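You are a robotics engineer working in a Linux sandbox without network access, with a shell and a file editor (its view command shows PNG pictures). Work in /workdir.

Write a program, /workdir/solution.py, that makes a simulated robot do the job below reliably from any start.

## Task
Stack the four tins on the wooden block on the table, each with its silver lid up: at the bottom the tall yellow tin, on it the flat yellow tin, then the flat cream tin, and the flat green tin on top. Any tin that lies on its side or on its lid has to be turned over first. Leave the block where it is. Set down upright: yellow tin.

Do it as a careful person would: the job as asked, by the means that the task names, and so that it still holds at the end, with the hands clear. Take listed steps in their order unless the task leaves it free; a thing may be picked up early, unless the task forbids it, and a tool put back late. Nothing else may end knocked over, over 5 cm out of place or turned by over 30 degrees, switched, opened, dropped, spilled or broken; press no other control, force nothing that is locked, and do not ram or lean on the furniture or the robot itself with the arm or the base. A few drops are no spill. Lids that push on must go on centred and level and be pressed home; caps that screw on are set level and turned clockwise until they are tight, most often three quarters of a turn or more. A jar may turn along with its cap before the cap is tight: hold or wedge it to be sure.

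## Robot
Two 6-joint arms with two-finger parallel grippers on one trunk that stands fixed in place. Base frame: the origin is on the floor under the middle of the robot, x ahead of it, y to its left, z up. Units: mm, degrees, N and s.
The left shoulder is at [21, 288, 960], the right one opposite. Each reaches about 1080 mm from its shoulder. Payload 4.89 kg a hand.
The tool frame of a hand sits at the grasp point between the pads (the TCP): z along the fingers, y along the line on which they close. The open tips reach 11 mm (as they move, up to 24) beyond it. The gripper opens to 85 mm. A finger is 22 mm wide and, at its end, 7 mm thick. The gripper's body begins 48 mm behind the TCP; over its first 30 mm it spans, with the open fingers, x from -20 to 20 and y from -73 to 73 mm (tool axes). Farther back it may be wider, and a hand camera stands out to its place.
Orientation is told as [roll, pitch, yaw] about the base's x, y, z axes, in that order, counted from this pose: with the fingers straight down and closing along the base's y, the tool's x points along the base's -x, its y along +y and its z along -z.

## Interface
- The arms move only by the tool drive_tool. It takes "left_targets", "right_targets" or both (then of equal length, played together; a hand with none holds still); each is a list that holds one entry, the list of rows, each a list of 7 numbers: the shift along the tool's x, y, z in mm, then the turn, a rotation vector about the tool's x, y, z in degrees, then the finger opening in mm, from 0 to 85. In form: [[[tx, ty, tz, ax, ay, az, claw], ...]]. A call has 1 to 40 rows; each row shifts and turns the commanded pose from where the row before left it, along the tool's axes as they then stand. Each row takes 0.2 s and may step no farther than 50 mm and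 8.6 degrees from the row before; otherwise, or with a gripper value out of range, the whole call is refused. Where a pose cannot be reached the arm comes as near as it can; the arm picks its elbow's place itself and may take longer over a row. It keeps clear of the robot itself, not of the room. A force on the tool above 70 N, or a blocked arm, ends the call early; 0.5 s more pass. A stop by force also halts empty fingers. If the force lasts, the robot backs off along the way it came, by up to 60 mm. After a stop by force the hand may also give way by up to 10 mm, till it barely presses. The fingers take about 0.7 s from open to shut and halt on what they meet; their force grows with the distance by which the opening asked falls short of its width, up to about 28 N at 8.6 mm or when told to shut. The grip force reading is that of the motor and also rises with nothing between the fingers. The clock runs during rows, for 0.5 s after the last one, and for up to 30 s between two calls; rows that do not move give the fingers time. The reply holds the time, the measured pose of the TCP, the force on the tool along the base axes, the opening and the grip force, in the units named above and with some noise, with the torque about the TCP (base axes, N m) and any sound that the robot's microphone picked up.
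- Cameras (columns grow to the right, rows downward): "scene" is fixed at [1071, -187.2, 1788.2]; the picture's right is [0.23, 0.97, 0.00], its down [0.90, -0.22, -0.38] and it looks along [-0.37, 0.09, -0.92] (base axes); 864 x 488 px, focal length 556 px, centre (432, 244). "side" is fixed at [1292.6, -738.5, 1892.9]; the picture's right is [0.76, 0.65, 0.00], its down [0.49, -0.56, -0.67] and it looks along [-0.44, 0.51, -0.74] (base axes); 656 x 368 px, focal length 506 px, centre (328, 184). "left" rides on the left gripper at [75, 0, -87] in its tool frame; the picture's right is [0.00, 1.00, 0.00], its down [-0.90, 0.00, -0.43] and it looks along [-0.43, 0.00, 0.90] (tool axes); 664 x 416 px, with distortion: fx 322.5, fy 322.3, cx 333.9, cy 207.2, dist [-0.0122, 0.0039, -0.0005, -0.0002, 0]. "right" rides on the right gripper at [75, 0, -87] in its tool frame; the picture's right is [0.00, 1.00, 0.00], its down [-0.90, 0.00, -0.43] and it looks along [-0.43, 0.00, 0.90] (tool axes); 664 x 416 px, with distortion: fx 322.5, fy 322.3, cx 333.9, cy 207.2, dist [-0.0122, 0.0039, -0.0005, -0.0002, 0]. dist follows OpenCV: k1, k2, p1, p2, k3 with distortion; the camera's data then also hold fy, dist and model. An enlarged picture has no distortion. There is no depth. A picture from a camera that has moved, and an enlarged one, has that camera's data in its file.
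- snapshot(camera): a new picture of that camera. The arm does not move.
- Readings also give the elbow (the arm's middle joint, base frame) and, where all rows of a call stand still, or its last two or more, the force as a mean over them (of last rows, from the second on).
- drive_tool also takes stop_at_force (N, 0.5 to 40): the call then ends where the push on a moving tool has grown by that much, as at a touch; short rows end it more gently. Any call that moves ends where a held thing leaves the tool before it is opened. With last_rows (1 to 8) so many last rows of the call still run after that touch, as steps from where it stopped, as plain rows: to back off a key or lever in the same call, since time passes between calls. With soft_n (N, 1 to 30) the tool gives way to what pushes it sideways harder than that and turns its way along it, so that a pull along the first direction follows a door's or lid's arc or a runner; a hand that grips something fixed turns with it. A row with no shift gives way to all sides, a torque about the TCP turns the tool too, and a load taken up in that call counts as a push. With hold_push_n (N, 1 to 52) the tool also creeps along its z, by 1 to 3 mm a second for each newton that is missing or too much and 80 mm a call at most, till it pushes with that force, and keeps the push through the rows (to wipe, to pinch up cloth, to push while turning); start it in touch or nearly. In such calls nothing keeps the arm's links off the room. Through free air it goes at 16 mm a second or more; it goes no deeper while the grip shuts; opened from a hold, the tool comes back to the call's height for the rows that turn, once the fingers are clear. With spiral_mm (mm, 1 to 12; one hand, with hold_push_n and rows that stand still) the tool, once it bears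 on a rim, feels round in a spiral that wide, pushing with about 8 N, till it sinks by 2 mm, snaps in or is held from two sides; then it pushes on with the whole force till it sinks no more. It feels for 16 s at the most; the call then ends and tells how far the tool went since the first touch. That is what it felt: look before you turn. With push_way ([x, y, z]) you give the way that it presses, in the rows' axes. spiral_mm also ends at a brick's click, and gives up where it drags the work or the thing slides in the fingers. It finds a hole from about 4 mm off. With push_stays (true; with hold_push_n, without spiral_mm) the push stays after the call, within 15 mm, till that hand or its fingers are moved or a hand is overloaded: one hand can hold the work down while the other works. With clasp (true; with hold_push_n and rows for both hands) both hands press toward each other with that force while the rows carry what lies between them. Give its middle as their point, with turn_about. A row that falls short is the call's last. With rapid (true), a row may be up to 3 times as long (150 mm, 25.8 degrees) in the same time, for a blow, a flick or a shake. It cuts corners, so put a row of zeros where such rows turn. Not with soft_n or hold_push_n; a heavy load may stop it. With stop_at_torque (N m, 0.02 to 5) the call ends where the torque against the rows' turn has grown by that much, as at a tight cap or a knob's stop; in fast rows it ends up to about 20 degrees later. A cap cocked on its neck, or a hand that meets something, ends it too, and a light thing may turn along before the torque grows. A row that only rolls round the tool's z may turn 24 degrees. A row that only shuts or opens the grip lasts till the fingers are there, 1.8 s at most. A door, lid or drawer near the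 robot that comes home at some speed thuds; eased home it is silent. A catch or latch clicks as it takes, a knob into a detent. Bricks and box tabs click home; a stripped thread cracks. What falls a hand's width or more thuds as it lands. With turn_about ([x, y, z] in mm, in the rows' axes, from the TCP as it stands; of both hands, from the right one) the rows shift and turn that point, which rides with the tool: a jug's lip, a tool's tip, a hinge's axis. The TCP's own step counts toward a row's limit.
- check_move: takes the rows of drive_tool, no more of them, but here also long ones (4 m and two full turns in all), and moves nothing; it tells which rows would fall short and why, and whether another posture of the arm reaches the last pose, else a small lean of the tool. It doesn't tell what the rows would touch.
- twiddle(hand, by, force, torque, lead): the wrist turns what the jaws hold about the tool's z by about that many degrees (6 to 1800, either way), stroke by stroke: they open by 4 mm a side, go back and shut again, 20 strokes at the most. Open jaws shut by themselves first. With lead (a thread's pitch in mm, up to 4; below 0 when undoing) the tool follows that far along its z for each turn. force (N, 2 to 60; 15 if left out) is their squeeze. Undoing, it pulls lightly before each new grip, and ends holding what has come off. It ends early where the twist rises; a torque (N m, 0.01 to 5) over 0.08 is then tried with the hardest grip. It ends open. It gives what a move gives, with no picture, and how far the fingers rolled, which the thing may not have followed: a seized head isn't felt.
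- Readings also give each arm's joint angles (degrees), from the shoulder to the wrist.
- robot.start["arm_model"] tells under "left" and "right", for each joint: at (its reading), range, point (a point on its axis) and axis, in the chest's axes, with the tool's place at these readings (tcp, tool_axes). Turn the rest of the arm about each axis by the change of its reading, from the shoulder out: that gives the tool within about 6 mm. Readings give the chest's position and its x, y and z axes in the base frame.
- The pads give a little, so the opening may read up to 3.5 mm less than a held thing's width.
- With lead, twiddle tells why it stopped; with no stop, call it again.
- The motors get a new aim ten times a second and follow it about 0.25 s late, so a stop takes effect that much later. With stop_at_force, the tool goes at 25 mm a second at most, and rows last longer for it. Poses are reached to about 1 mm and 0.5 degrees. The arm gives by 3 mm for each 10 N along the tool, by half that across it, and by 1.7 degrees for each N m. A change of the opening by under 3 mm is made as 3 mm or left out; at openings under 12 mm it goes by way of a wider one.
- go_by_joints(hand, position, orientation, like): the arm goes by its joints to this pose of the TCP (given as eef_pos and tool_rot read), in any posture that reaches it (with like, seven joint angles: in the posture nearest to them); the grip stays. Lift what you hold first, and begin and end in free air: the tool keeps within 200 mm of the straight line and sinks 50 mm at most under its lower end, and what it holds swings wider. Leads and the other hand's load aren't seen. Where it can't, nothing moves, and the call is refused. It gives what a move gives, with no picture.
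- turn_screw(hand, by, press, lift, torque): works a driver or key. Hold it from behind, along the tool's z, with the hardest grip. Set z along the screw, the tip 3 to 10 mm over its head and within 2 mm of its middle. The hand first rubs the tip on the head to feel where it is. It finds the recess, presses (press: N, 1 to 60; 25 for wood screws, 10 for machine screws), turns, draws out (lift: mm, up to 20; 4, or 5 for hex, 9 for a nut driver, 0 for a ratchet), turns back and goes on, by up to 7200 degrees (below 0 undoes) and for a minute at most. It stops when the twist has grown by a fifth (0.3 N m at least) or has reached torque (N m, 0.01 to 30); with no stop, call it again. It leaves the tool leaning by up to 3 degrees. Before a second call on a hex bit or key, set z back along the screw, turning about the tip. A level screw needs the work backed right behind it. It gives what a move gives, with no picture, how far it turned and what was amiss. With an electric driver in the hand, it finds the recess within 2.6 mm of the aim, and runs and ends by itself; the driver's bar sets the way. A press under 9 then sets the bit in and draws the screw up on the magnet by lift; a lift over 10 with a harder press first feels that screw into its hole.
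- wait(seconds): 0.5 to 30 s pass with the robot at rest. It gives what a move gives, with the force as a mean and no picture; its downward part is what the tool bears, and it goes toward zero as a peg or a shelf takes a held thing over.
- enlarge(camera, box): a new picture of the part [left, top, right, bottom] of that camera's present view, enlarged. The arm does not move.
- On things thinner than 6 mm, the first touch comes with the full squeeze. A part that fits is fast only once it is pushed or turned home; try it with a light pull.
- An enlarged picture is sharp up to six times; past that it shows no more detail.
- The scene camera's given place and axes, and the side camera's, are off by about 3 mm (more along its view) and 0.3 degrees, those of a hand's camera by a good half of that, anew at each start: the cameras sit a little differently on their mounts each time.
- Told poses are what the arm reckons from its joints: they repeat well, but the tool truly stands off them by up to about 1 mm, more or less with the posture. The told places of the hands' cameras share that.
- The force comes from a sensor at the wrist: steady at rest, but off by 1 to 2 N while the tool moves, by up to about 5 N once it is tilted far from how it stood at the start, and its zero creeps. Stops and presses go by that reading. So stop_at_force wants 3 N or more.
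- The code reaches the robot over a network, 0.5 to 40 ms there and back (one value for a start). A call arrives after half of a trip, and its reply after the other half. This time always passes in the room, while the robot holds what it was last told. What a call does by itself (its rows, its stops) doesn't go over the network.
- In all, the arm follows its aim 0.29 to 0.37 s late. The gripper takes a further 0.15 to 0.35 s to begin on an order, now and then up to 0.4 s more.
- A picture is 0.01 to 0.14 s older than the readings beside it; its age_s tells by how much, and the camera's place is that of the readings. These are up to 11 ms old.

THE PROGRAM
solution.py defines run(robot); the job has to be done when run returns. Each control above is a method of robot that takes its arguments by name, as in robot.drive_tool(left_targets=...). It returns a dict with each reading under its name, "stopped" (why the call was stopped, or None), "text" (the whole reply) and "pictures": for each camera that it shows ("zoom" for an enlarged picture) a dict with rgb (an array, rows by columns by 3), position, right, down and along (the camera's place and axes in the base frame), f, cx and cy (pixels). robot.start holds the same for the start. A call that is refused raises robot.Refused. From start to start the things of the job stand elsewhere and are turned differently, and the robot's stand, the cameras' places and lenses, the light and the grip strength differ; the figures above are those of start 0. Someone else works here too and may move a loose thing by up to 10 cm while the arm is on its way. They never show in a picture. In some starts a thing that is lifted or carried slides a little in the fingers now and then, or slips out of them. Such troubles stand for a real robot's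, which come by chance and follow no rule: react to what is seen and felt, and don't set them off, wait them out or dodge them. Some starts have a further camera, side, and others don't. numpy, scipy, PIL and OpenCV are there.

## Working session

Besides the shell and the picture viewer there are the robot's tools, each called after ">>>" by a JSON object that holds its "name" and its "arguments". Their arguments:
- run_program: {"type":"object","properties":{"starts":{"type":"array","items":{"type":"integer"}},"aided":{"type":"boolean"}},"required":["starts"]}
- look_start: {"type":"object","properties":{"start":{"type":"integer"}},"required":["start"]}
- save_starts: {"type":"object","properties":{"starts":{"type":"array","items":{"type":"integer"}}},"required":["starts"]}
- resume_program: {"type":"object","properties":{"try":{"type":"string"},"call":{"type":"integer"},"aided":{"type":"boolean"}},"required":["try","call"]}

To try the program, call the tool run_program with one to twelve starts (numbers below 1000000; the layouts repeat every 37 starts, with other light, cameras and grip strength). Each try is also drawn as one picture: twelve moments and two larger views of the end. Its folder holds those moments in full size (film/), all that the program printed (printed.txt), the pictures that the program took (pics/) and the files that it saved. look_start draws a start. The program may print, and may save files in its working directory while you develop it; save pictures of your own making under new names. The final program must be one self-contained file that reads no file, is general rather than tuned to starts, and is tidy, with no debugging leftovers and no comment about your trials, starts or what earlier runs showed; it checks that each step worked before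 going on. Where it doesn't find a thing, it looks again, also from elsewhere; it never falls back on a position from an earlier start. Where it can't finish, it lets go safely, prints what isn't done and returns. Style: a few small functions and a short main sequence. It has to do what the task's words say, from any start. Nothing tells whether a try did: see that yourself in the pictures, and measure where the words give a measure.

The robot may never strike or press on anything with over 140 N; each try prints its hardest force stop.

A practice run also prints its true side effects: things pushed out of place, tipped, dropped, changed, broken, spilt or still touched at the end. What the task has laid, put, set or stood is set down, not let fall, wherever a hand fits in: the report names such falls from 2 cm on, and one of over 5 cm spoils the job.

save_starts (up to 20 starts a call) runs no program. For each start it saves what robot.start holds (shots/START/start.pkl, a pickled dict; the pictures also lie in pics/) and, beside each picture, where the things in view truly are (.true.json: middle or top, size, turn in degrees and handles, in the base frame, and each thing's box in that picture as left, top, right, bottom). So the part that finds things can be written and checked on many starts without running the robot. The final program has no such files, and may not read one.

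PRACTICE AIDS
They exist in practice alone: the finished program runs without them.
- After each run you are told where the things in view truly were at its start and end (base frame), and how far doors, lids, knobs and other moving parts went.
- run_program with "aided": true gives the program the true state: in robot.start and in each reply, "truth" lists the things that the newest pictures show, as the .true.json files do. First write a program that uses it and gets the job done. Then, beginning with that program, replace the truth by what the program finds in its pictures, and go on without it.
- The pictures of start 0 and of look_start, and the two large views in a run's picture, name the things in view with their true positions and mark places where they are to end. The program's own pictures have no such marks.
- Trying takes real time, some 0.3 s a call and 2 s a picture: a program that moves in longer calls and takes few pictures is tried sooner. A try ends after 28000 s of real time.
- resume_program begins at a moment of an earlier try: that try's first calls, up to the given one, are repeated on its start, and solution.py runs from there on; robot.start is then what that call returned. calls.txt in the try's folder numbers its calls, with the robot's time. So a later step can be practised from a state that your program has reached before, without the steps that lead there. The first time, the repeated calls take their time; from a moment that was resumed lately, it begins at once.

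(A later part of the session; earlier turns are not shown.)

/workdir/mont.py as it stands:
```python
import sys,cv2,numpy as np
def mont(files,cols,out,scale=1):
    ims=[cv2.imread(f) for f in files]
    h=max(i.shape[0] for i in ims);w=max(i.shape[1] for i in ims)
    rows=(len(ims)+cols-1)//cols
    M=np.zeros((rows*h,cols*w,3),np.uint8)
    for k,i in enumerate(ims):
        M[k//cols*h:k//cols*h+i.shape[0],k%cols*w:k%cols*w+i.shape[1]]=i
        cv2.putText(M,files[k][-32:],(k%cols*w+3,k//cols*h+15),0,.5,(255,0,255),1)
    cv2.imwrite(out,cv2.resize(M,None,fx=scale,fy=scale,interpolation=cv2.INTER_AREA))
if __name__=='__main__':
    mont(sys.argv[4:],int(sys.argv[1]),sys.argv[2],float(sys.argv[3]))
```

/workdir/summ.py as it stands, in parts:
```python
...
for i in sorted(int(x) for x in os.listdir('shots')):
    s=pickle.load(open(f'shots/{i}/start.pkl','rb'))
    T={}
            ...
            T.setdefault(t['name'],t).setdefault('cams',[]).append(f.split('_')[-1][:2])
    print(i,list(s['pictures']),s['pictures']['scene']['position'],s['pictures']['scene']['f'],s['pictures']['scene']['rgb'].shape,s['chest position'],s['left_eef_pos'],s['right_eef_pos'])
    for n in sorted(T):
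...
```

View /workdir/v/a.png

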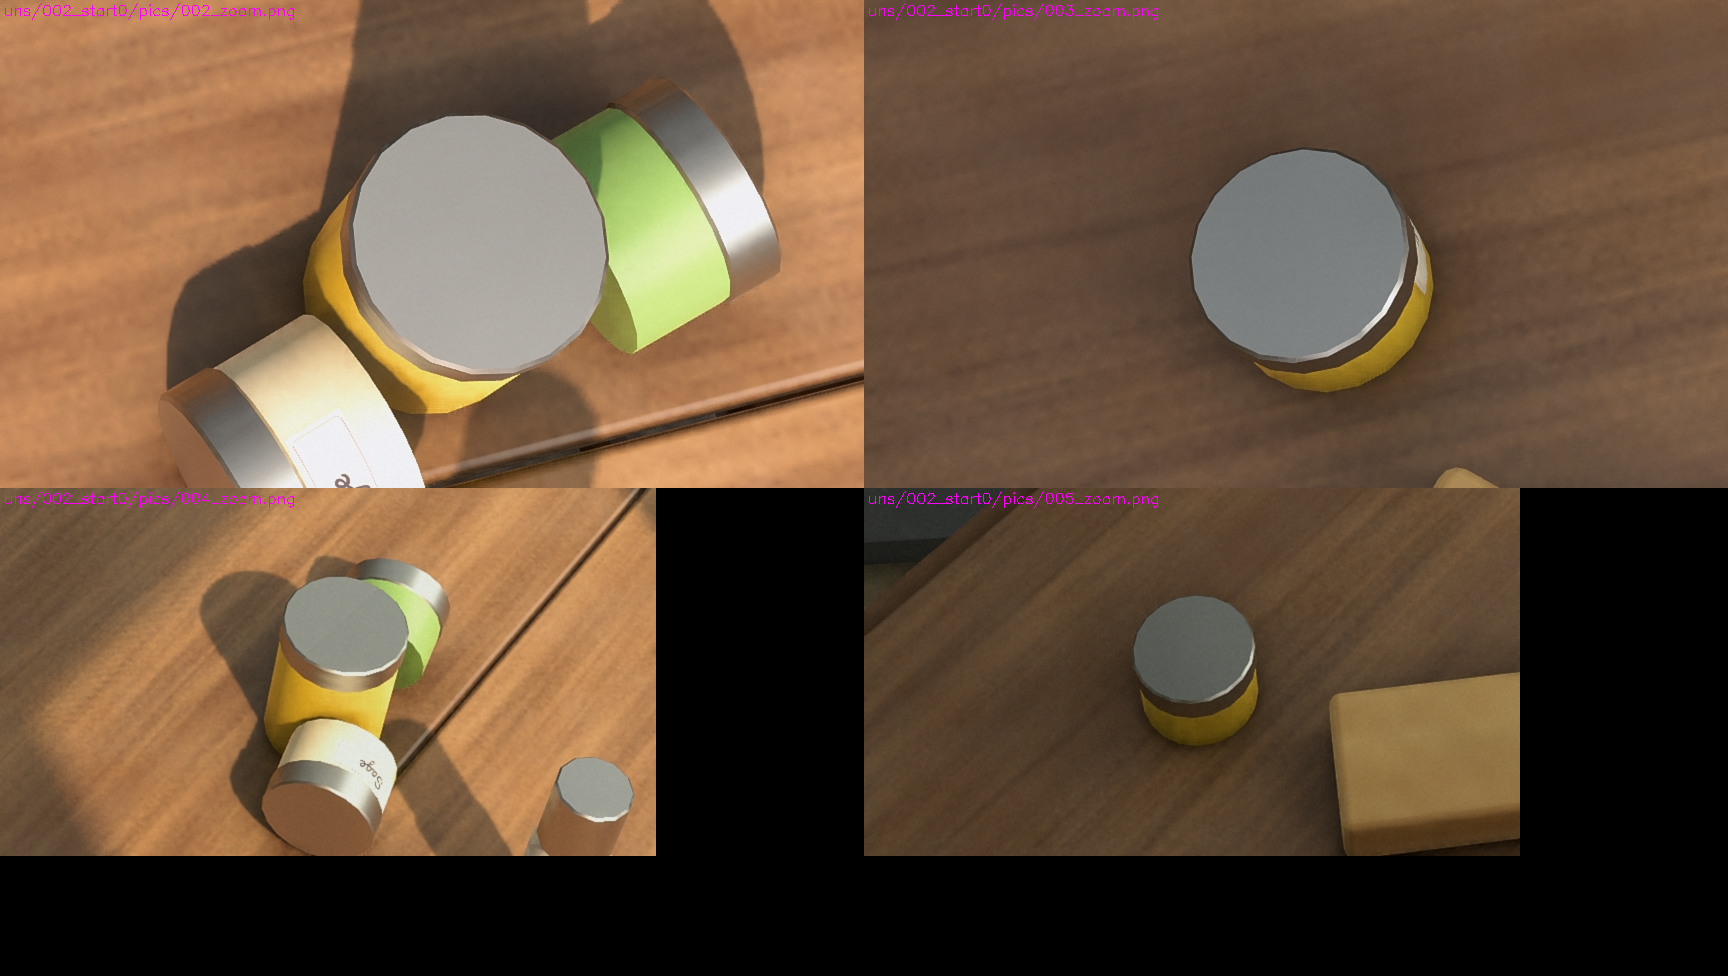

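View /workdir/v/b.png

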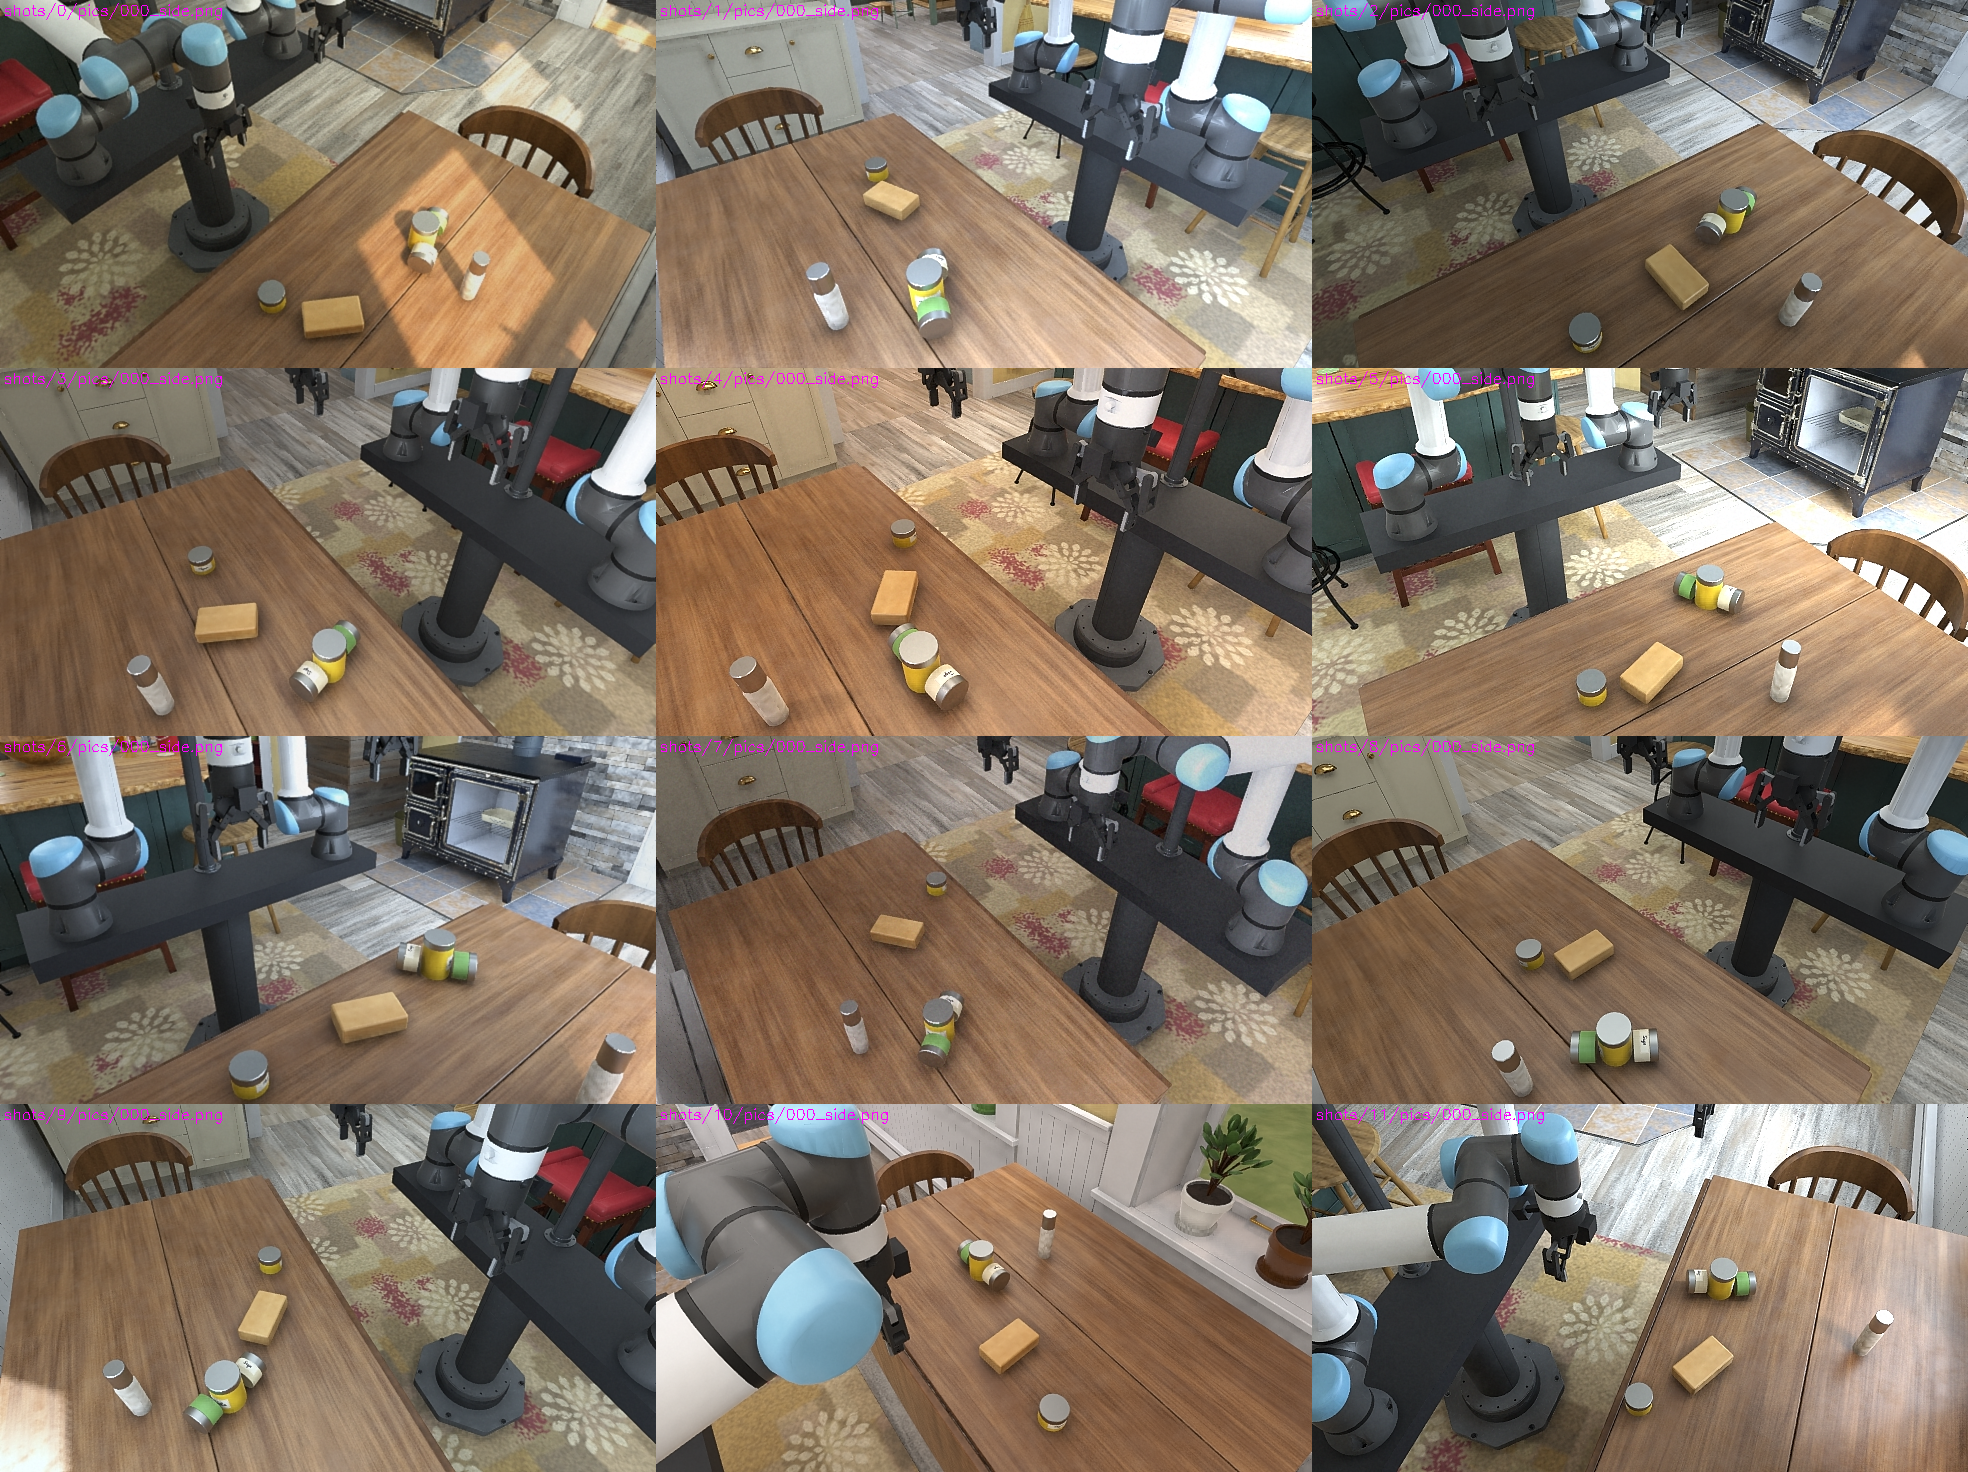

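```bash
cd /workdir; cat > kin.py <<'E'
import numpy as np
from scipy.spatial.transform import Rotation as Rot
SIDE={'left':1,'right':-1}
DOWN=np.diag([-1.,1,-1])
UPPER,FORE,OFFSET,WRIST,TOOL=425.,392.,134.,100.,242.
def turn(axis,deg):
    deg=np.asarray(deg,float)
    return Rot.from_euler(axis,deg.reshape(-1,1),degrees=True).as_matrix().reshape(deg.shape+(3,3))
def fk(hand,q):
    s=SIDE[hand];q=np.asarray(q,float)
    A=turn('z',-s*q[...,0]);B=A@turn('y',q[...,1]);C=B@turn('y',q[...,2]);D=C@turn('y',-q[...,3])
    R=D@turn('x',s*(q[...,4]-90))@turn('z',s*q[...,5])@DOWN
    W=np.array([60,420*s,960])+UPPER*B[...,2]+FORE*C[...,2]-s*OFFSET*A[...,1]+WRIST*D[...,0]
    return W+TOOL*R[...,2],R
def ik(hand,p,R):
    s=SIDE[hand]
    d=p-TOOL*R[...,2]-[60,420*s,960]
    rho=np.hypot(d[...,0],d[...,1])
    phi=np.degrees(np.arctan2(d[...,1],d[...,0])+s*np.arcsin(OFFSET/rho))
    M=turn('z',-phi)@R@DOWN
    al=np.arctan2(M[...,0,2],M[...,2,2]);be=np.arcsin(-M[...,1,2]);ga=np.arctan2(M[...,1,0],M[...,1,1])
    u=np.sqrt(rho**2-OFFSET**2)-WRIST*np.cos(al);v=d[...,2]+WRIST*np.sin(al)
    j3=np.arccos(np.clip((u*u+v*v-UPPER**2-FORE**2)/(2*UPPER*FORE),-1,1))
    j2=np.arctan2(u,v)-np.arctan2(FORE*np.sin(j3),UPPER+FORE*np.cos(j3))
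    return np.stack([-s*phi,*np.degrees([j2,j3,j2+j3-al]),90+s*np.degrees(be),s*np.degrees(ga)],-1)
def rot_of(rpy): return Rot.from_euler('xyz',rpy,degrees=True).as_matrix()@DOWN
E
cat > t1.py <<'E'
from kin import *
import pickle,cv2
np.set_printoptions(precision=1,suppress=True,linewidth=200)
tiles=[]
for i in range(20):
    s=pickle.load(open(f'shots/{i}/start.pkl','rb'))
    for h in SIDE:
        q=np.delete(s[h+'_joint angles'],2);p,R=fk(h,q)
        if i<6:print(i,h,p-s[h+'_eef_pos'],ik(h,np.array(s[h+'_eef_pos']),rot_of(s[h+'_tool_rot']))-q, s['pictures'][h]['f'],s['pictures'][h]['rgb'].shape,s['pictures'][h].get('dist'),s['pictures'][h].get('model'),rot_of(s[h+'_tool_rot']).T@(s['pictures'][h]['position']-s[h+'_eef_pos']))
    X,Y=np.meshgrid(np.arange(450,1450,3.),np.arange(-900,900,3.),indexing='ij')
    P=np.stack([X,Y,760+0*X],-1)
    out=np.zeros(X.shape+(3,),np.uint8)
    for cam in ('side','scene'):
        c=s['pictures'][cam];d=P-c['position'];z=d@c['along']
        u=(c['cx']+c['f']*(d@c['right'])/z).astype('f4');v=(c['cy']+c['f']*(d@c['down'])/z).astype('f4')
        im=cv2.remap(c['rgb'],u,v,1);m=im.sum(-1)>0;m=cv2.erode(m.astype('u1'),np.ones((5,5)))>0;out[m]=im[m]
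    out=out[...,::-1].copy()
    for x in range(600,1400,100): cv2.line(out,(0,(x-450)//3),(600,(x-450)//3),(255,255,0) if x!=1000 else (0,0,255),1)
    cv2.line(out,(300,0),(300,400),(255,255,0))
    cv2.putText(out,str(i),(5,20),0,.7,(255,0,255),2)
    tiles.append(out)
cv2.imwrite('v/a.png',cv2.resize(np.vstack([np.hstack(tiles[k:k+4]) for k in range(0,20,4)]),None,fx=.8,fy=.8,interpolation=cv2.INTER_AREA))
print(fk('left',[10.6,59.9,1.1,61.4,89.7,10.6])[0],[833.4,137,1121.9])
E
python3 t1.py
```

```text
0 left [-0.2 -0.  -0.4] [-0. -0. -0.  0. -0. -0.] 322.5 (416, 664, 3) [-0.  0. -0. -0.  0.] radial [ 75.5  -1.1 -86.7]
0 right [-0.3 -0.1  0.4] [0.  0.  0.  0.1 0.  0. ] 322.5 (416, 664, 3) [-0.  0. -0. -0.  0.] radial [ 75.2   0.6 -87.5]
1 left [-0.1  0.3 -0.3] [ 0.   0.  -0.1 -0.   0.   0. ] 322.5 (416, 664, 3) [-0.  0. -0. -0.  0.] radial [ 75.    1.1 -86.2]
1 right [-0.2 -0.   0.1] [-0.  0. -0.  0.  0. -0.] 322.5 (416, 664, 3) [-0.  0. -0. -0.  0.] radial [ 75.3  -0.8 -87.2]
2 left [ 0.2  0.2 -0. ] [ 0. -0.  0. -0. -0.  0.] 322.5 (416, 664, 3) [-0.  0. -0. -0.  0.] radial [ 75.4   0.8 -86.7]
2 right [-0.2 -0.1 -0.5] [ 0.  -0.  -0.   0.1  0.   0. ] 322.5 (416, 664, 3) [-0.  0. -0. -0.  0.] radial [ 75.   -0.6 -87.4]
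3 left [ 0.4  0.2 -0.2] [ 0.  -0.   0.  -0.   0.  -0.1] 322.5 (416, 664, 3) [-0.  0. -0. -0.  0.] radial [ 74.8   0.4 -86.6]
3 right [-0.3 -0.7 -0. ] [ 0.1  0.1 -0.1 -0.   0.  -0. ] 322.5 (416, 664, 3) [-0.  0. -0. -0.  0.] radial [ 75.   -0.6 -87.1]
4 left [-0.1 -0.5 -0. ] [-0. -0.  0. -0.  0. -0.] 322.5 (416, 664, 3) [-0.  0. -0. -0.  0.] radial [ 75.5  -0.9 -86.3]
4 right [ 0.4 -0.4  0.6] [ 0.  0.  0. -0.  0.  0.] 322.5 (416, 664, 3) [-0.  0. -0. -0.  0.] radial [ 75.1   0.4 -87.4]
5 left [ 0.2  0.2 -0.4] [ 0.  -0.  -0.1 -0.1  0.   0. ] 322.5 (416, 664, 3) [-0.  0. -0. -0.  0.] radial [ 75.7   0.8 -86.7]
5 right [-0.   0.4  0.5] [-0.   0.   0.  -0.1  0.  -0. ] 322.5 (416, 664, 3) [-0.  0. -0. -0.  0.] radial [ 74.7  -0.4 -87.5]
[ 833.5  137.6 1121.9] [833.4, 137, 1121.9]
```

View /workdir/v/a.png

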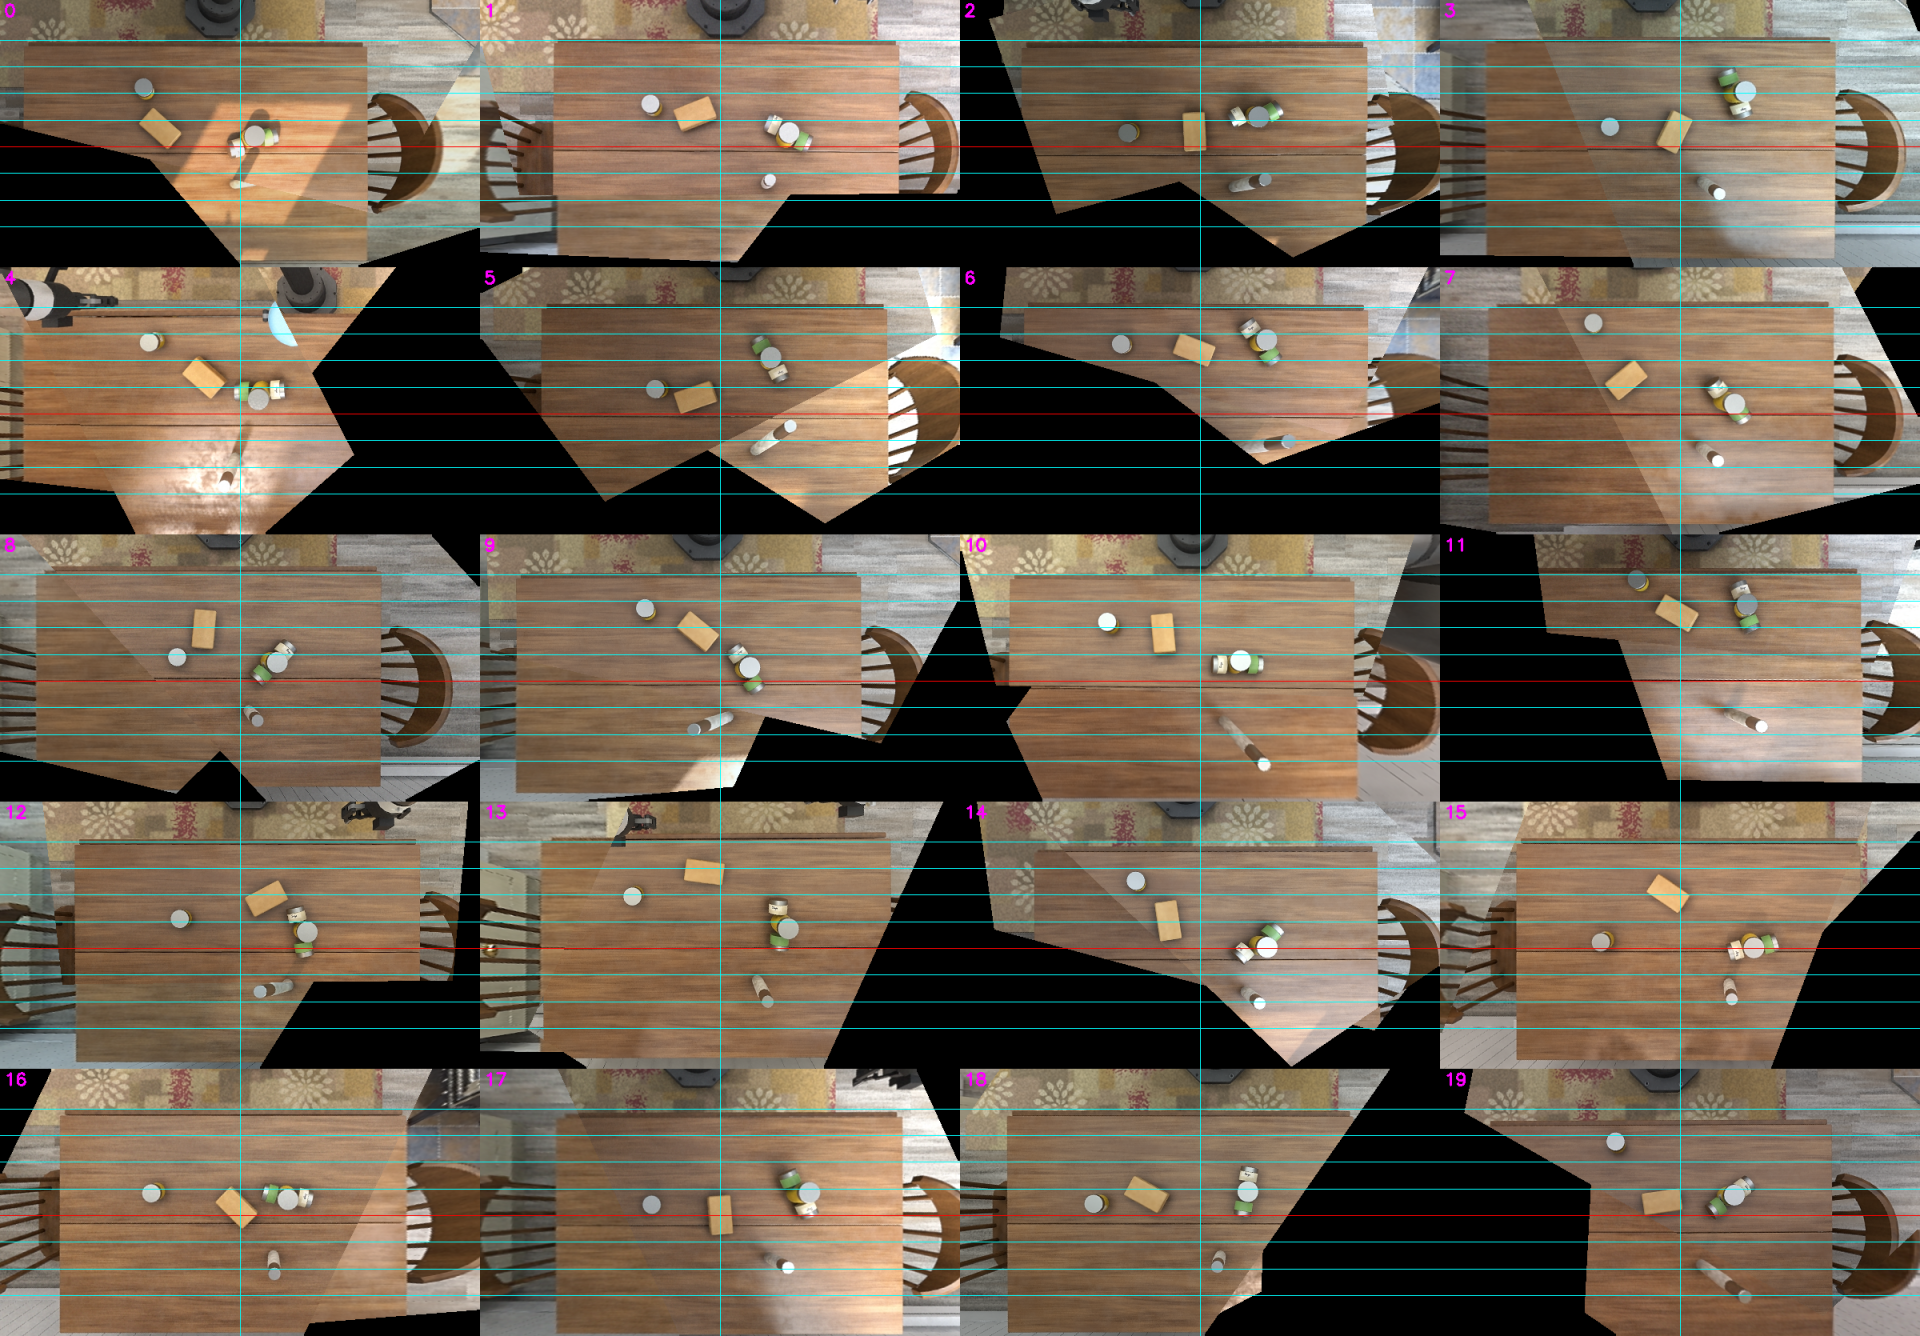

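```bash
cd /workdir; (cat kin.py; cat <<'E'
import pickle
def pose(st,h): return np.array(st[h+'_eef_pos']),rot_of(st[h+'_tool_rot'])
def goto(robot,st,h,p,R,claw=85):
    p0,R0=pose(st,h);q0=ik(h,p0,R0);q1=ik(h,np.array(p,float),R);print(h,q1.round())
    n=int(max(np.abs(q1-q0).max()/4,np.linalg.norm(p-p0)/25))+2
    P,RR=fk(h,np.linspace(q0,q1,n+1));rows=[]
    for k in range(n):
        rows.append([*map(float,RR[k].T@(P[k+1]-P[k])),*map(float,Rot.from_matrix(RR[k].T@RR[k+1]).as_rotvec(degrees=True)),claw])
    for k in range(0,n,40):
        st=robot.drive_tool(**{h+'_targets':[rows[k:k+40]]})
    print(st['stopped'],pose(st,h)[0]-p,Rot.from_matrix(pose(st,h)[1].T@R).as_rotvec(degrees=True),st['time_s'],[k for k in st if 'short' in k or 'reach' in k])
    return st
def aim(z,x):
    z=np.array(z,float);z/=np.linalg.norm(z);y=np.cross(z,x);y/=np.linalg.norm(y);return np.stack([np.cross(y,z),y,z],1)
def run(robot):
    st=robot.start;log=[]
    def shot(c):
        log.append((c,robot.snapshot(camera=c)['pictures'][c],{k:v for k,v in st.items() if k not in('pictures','arm_model')}))
    st=goto(robot,st,'left',[600,200,1000],DOWN)
    st=goto(robot,st,'right',[600,-100,1050],aim([0,1,-.3],[0,0,-1]));shot('right')
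    st=goto(robot,st,'left',[600,200,1000],DOWN,66);shot('right');shot('left')
    st=goto(robot,st,'left',[600,200,1000],turn('z',90)@DOWN,66);shot('right')
    st=goto(robot,st,'left',[600,200,1000],turn('z',90)@DOWN,85);shot('right')
    st=goto(robot,st,'left',[600,200,1000],turn('z',-90)@DOWN,85);shot('right')
    st=goto(robot,st,'left',[560,200,1000],turn('z',-180+10)@DOWN,85);shot('right')
    st=goto(robot,st,'left',[500,450,1100],DOWN)
    st=goto(robot,st,'right',[700,-358,900],aim([1,0,-1],[-1,0,0]));shot('right')
    st=goto(robot,st,'right',[700,-358,850],aim([1,0,-1],[-1,0,0]));shot('right')
    st=goto(robot,st,'right',[700,-358,1000],aim([1,0,-1],[-1,0,0]));shot('right')
    st=goto(robot,st,'right',[880,-100,950],aim([1,.5,-1],[-1,0,0]));shot('right')
    st=goto(robot,st,'right',[500,-450,1100],DOWN)
    st=goto(robot,st,'left',[850,100,950],aim([1,-.5,-1],[-1,0,0]));shot('left')
    st=goto(robot,st,'left',[850,0,880],aim([1,0,-1],[-1,0,0]));shot('left')
    pickle.dump(log,open('log.pkl','wb'))
E
) > solution.py
```

```text
(no output)
```

>>> {"name": "run_program", "arguments": {"starts": [0], "aided": true}}

```text
start 0: the program ran to its end; ended at 67 s after 29 calls; force stops 0; side effects: none; picture: runs/003_start0/film.png
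truly, at the start (base frame, mm): flints tin middle [963.0, 30.0, 810.0], turned -165.0 degrees; spoon rest block middle [928.0, -300.0, 780.0], turned -132.0 degrees; thyme tin middle [783.0, -358.0, 785.0], turned -155.0 degrees; sage tin middle [1001.0, -27.0, 793.0], turned -166.0 degrees; mint tin middle [960.0, 96.0, 793.0], turned -165.0 degrees
truly, at the end (base frame, mm): flints tin middle [963.0, 30.0, 810.0], turned -165.0 degrees; spoon rest block middle [928.0, -300.0, 780.0], turned -132.0 degrees; thyme tin middle [783.0, -358.0, 785.0], turned -155.0 degrees; sage tin middle [1001.0, -27.0, 793.0], turned -166.0 degrees; mint tin middle [960.0, 96.0, 793.0], turned -165.0 degrees; salt shaker middle [1137.0, -20.0, 840.0], turned 0.0 degrees; drop-leaf table middle [1019.0, -170.0, 380.0], turned 0.0 degrees
truly, parts that move: table leaf turns from 0 (shut) to 88 (open) degrees: -0 at the start, -0 to -0 on the way, -0 at the end
left [  9.  13.  96. 110.  90.   9.]
None [-0.3  0.5  0.3] [-1.99999949e-01 -9.99998985e-02  1.74532925e-04] 2.3 []
right [  -5.   15.  109.  109.   17. -107.]
None [ 0.  -0.2 -0.6] [ 0.00848525 -0.10065487 -0.05781374] 8.6 []
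left [  9.  13.  96. 110.  90.   9.]
None [ 0.4 -0.1 -0.3] [2.99999924e-01 9.99997715e-02 2.61799388e-04] 10.4 []
left [  9.  13.  96. 110.  90.  99.]
None [ 0.4 -0.1 -0.4] [ 0.20008716 -0.09982534 -0.10017441] 15.9 []
left [  9.  13.  96. 110.  90.  99.]
None [-0.6  0.  -0.3] [-0.29982509 -0.20026129 -0.09947607] 17.7 []
left [  9.  13.  96. 110.  90. -81.]
None [ 0.1 -0.2  0.3] [ 0.09869014 -0.30043435  0.49973693] 28.3 []
left [  10.    8.  102.  111.   90. -160.]
None [-0.5  0.3 -0.2] [-0.20017428  0.19982521 -0.10034886] 33.2 []
left [-22.  -9. 105.  95.  90. -22.]
None [-0.3  0.7 -0.4] [-0.40017403 -0.09930136  0.2003482 ] 41.1 []
right [ -9.  26. 124. 195.  84.  -6.]
None [ 0.4  0.9 -0.8] [ 0.45845481  0.1007386  -0.14077271] 47.2 []
right [ -9.  34. 124. 203.  84.  -6.]
None [ 0.2 -0.1  0.2] [-0.24129783 -0.10012343 -0.14145748] 48.5 []
right [ -9.  14. 120. 179.  84.  -6.]
None [-0.6  0.9  0.4] [ 0.14129791 -0.0999999   0.14154473] 50.7 []
right [  9.  45.  80. 172.  77.  25.]
None [ 0.3  0.  -1.4] [-0.15367228  0.16205822  0.10975494] 54.2 []
right [-22.  -9. 105.  95.  90. -22.]
None [ 0.  -0.7  1.5] [0.10069762 0.39982496 0.2003482 ] 59.5 []
left [  9.  41.  86. 175.  77.  25.]
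None [ 0.4  0.3 -0.1] [ 0.29397775  0.03454439 -0.12078444] 64.6 []
left [ 24.  54.  72. 168. 107.  17.]
None [0.6 0.5 0.5] [-0.25808374  0.40048932  0.13953009] 67.1 []
```

```bash
cd /workdir; ls runs/003_start0 runs/003_start0/pics | grep -v json; python3 mont.py 3 v/a.png 1 runs/003_start0/pics/0{01,02,03,04,05,06,07,08,09,10,11,12,13}_*.png
```

```text
runs/003_start0:
calls.txt
film
film.png
log.pkl
pics
printed.txt
solution.py

runs/003_start0/pics:
000_left.png
000_right.png
000_scene.png
000_side.png
004_right.png
006_right.png
007_left.png
010_right.png
012_right.png
016_right.png
019_right.png
024_right.png
026_right.png
028_right.png
031_right.png
036_left.png
038_left.png[ WARN:0@0.007] global loadsave.cpp:275 findDecoder imread_('runs/003_start0/pics/001_*.png'): can't open/read file: check file path/integrity
[ WARN:0@0.007] global loadsave.cpp:275 findDecoder imread_('runs/003_start0/pics/002_*.png'): can't open/read file: check file path/integrity
[ WARN:0@0.007] global loadsave.cpp:275 findDecoder imread_('runs/003_start0/pics/003_*.png'): can't open/read file: check file path/integrity
[ WARN:0@0.016] global loadsave.cpp:275 findDecoder imread_('runs/003_start0/pics/005_*.png'): can't open/read file: check file path/integrity
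[ WARN:0@0.033] global loadsave.cpp:275 findDecoder imread_('runs/003_start0/pics/008_*.png'): can't open/read file: check file path/integrity
[ WARN:0@0.033] global loadsave.cpp:275 findDecoder imread_('runs/003_start0/pics/009_*.png'): can't open/read file: check file path/integrity
[ WARN:0@0.041] global loadsave.cpp:275 findDecoder imread_('runs/003_start0/pics/011_*.png'): can't open/read file: check file path/integrity
[ WARN:0@0.049] global loadsave.cpp:275 findDecoder imread_('runs/003_start0/pics/013_*.png'): can't open/read file: check file path/integrity
Traceback (most recent call last):
  File "/workdir/mont.py", line 12, in <module>
    mont(sys.argv[4:],int(sys.argv[1]),sys.argv[2],float(sys.argv[3]))
    ~~~~^^^^^^^^^^^^^^^^^^^^^^^^^^^^^^^^^^^^^^^^^^^^^^^^^^^^^^^^^^^^^^
  File "/workdir/mont.py", line 4, in mont
    h=max(i.shape[0] for i in ims);w=max(i.shape[1] for i in ims)
  File "/workdir/mont.py", line 4, in <genexpr>
    h=max(i.shape[0] for i in ims);w=max(i.shape[1] for i in ims)
          ^^^^^^^
AttributeError: 'NoneType' object has no attribute 'shape'
```

View /workdir/v/a.png

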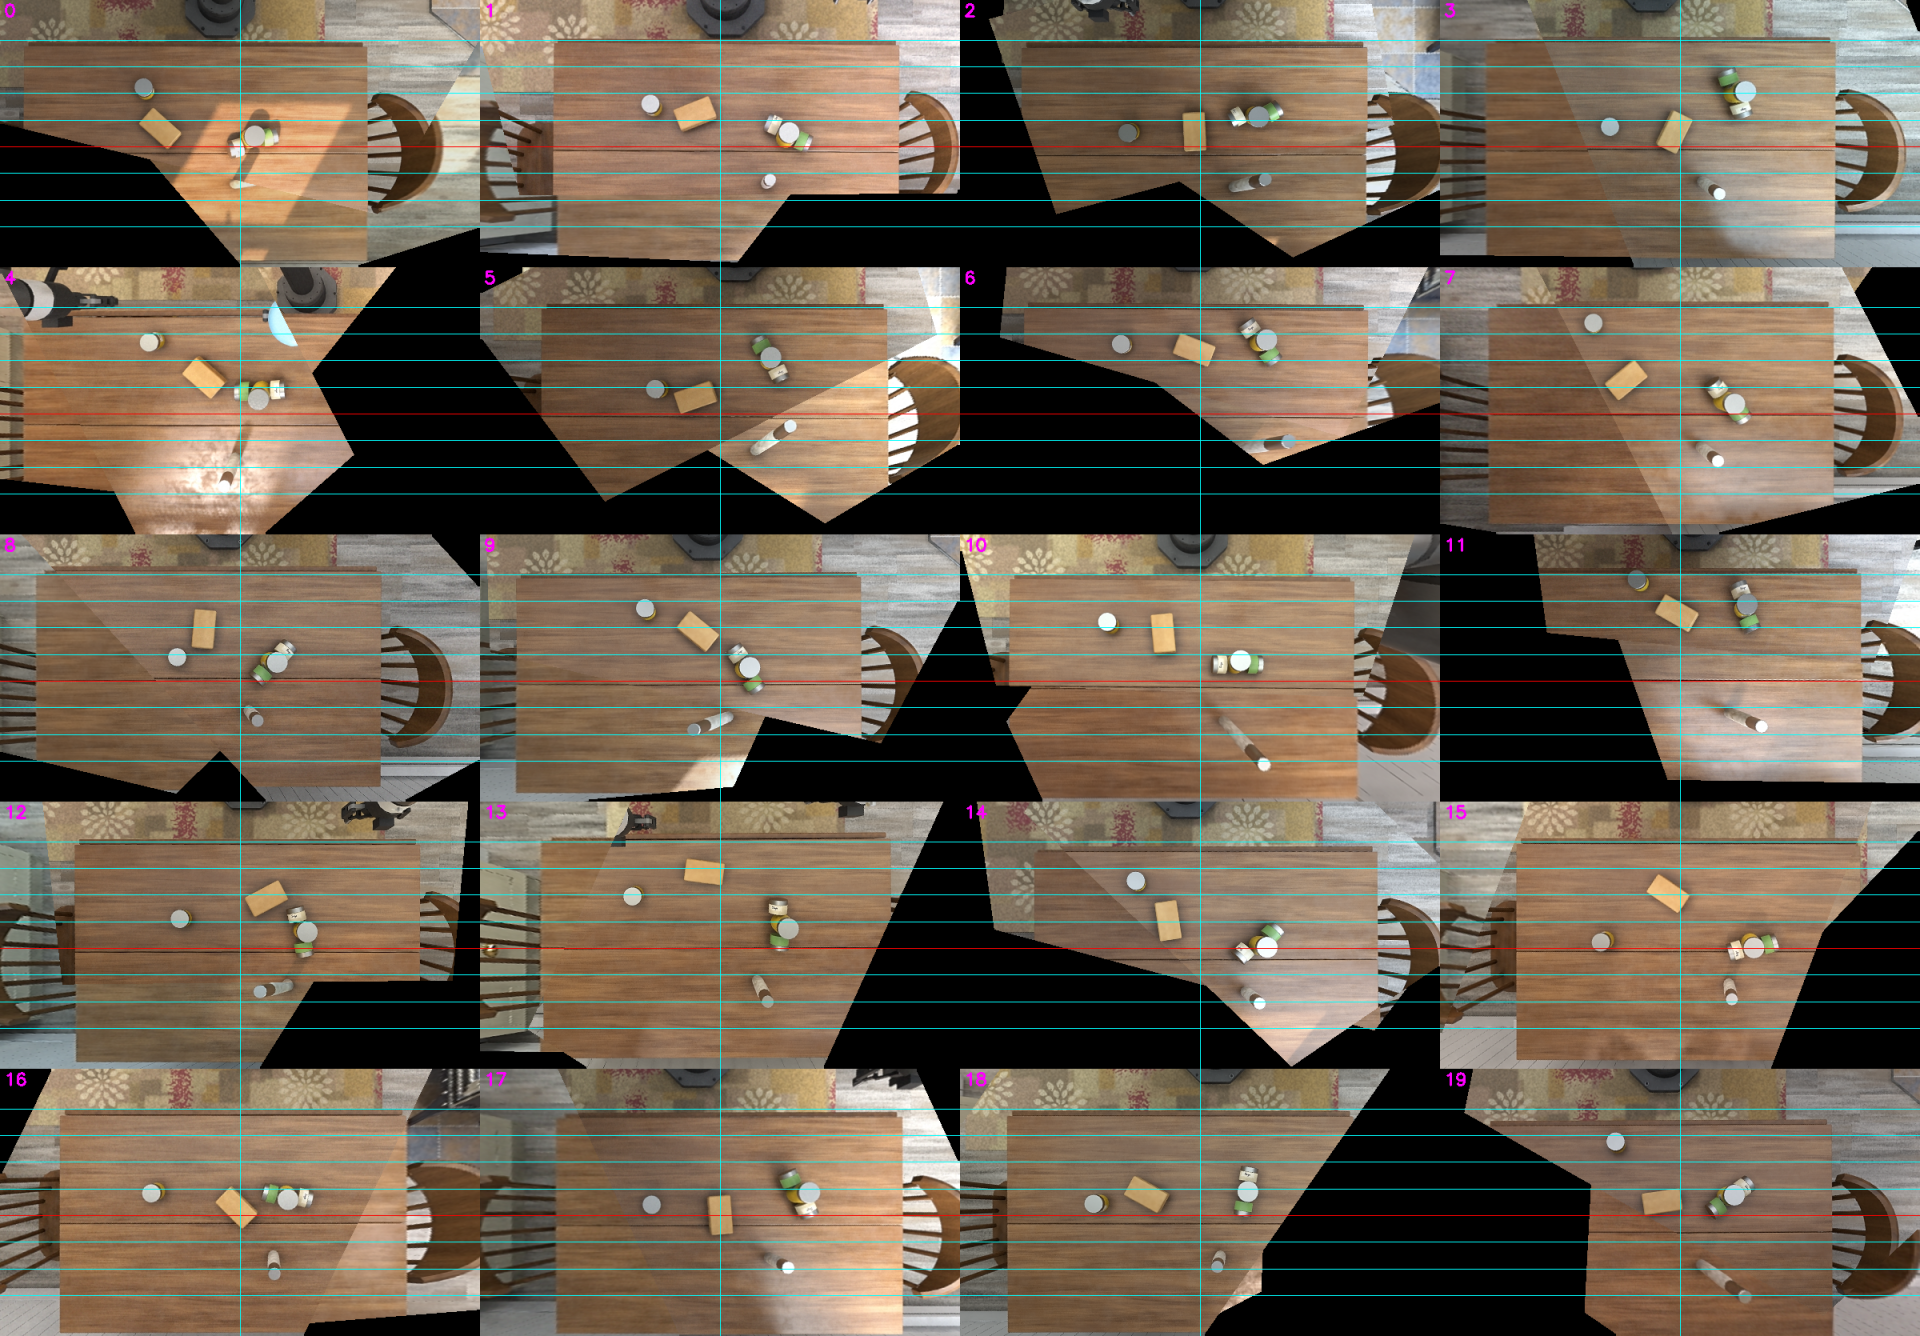

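```bash
cd /workdir; cat > t2.py <<'E'
from kin import *
import pickle,cv2
L=pickle.load(open('runs/003_start0/log.pkl','rb'))
def proj(c,P):
    d=P-c['position'];z=d@c['along'];return (c['cx']+c['f']*(d@c['right'])/z).astype('f4'),(c['cy']+c['f']*(d@c['down'])/z).astype('f4')
T=[]
for k,ax in((0,0),(4,1),(3,1)):
    n,c,st=L[k];p=np.array(st['left_eef_pos']);R=rot_of(st['left_tool_rot'])
    A,Z=np.meshgrid(np.arange(-120,120,.5),np.arange(-220,40,.5))
    P=p+A[...,None]*R[:,ax]+Z[...,None]*R[:,2]
    im=cv2.remap(c['rgb'],*proj(c,P),cv2.INTER_CUBIC)[...,::-1]
    im=(255*(im/255)**.6).astype('u1').copy()
    for a in range(-120,120,20):cv2.line(im,((a+120)*2,0),((a+120)*2,520),(0,255,0),1);cv2.putText(im,str(a),((a+120)*2,515),0,.35,(0,0,255))
    for z in range(-220,40,20):cv2.line(im,(0,(z+220)*2),(480,(z+220)*2),(0,255,0),1);cv2.putText(im,str(z),(0,(z+220)*2),0,.35,(0,0,255))
    T.append(im)
cv2.imwrite('v/b.png',np.hstack(T))
E
python3 t2.py; python3 mont.py 3 v/a.png .85 runs/003_start0/pics/0{04,07,12,16,19,24,26,28,31,36,38}_*.png
```

```text
(no output)
```

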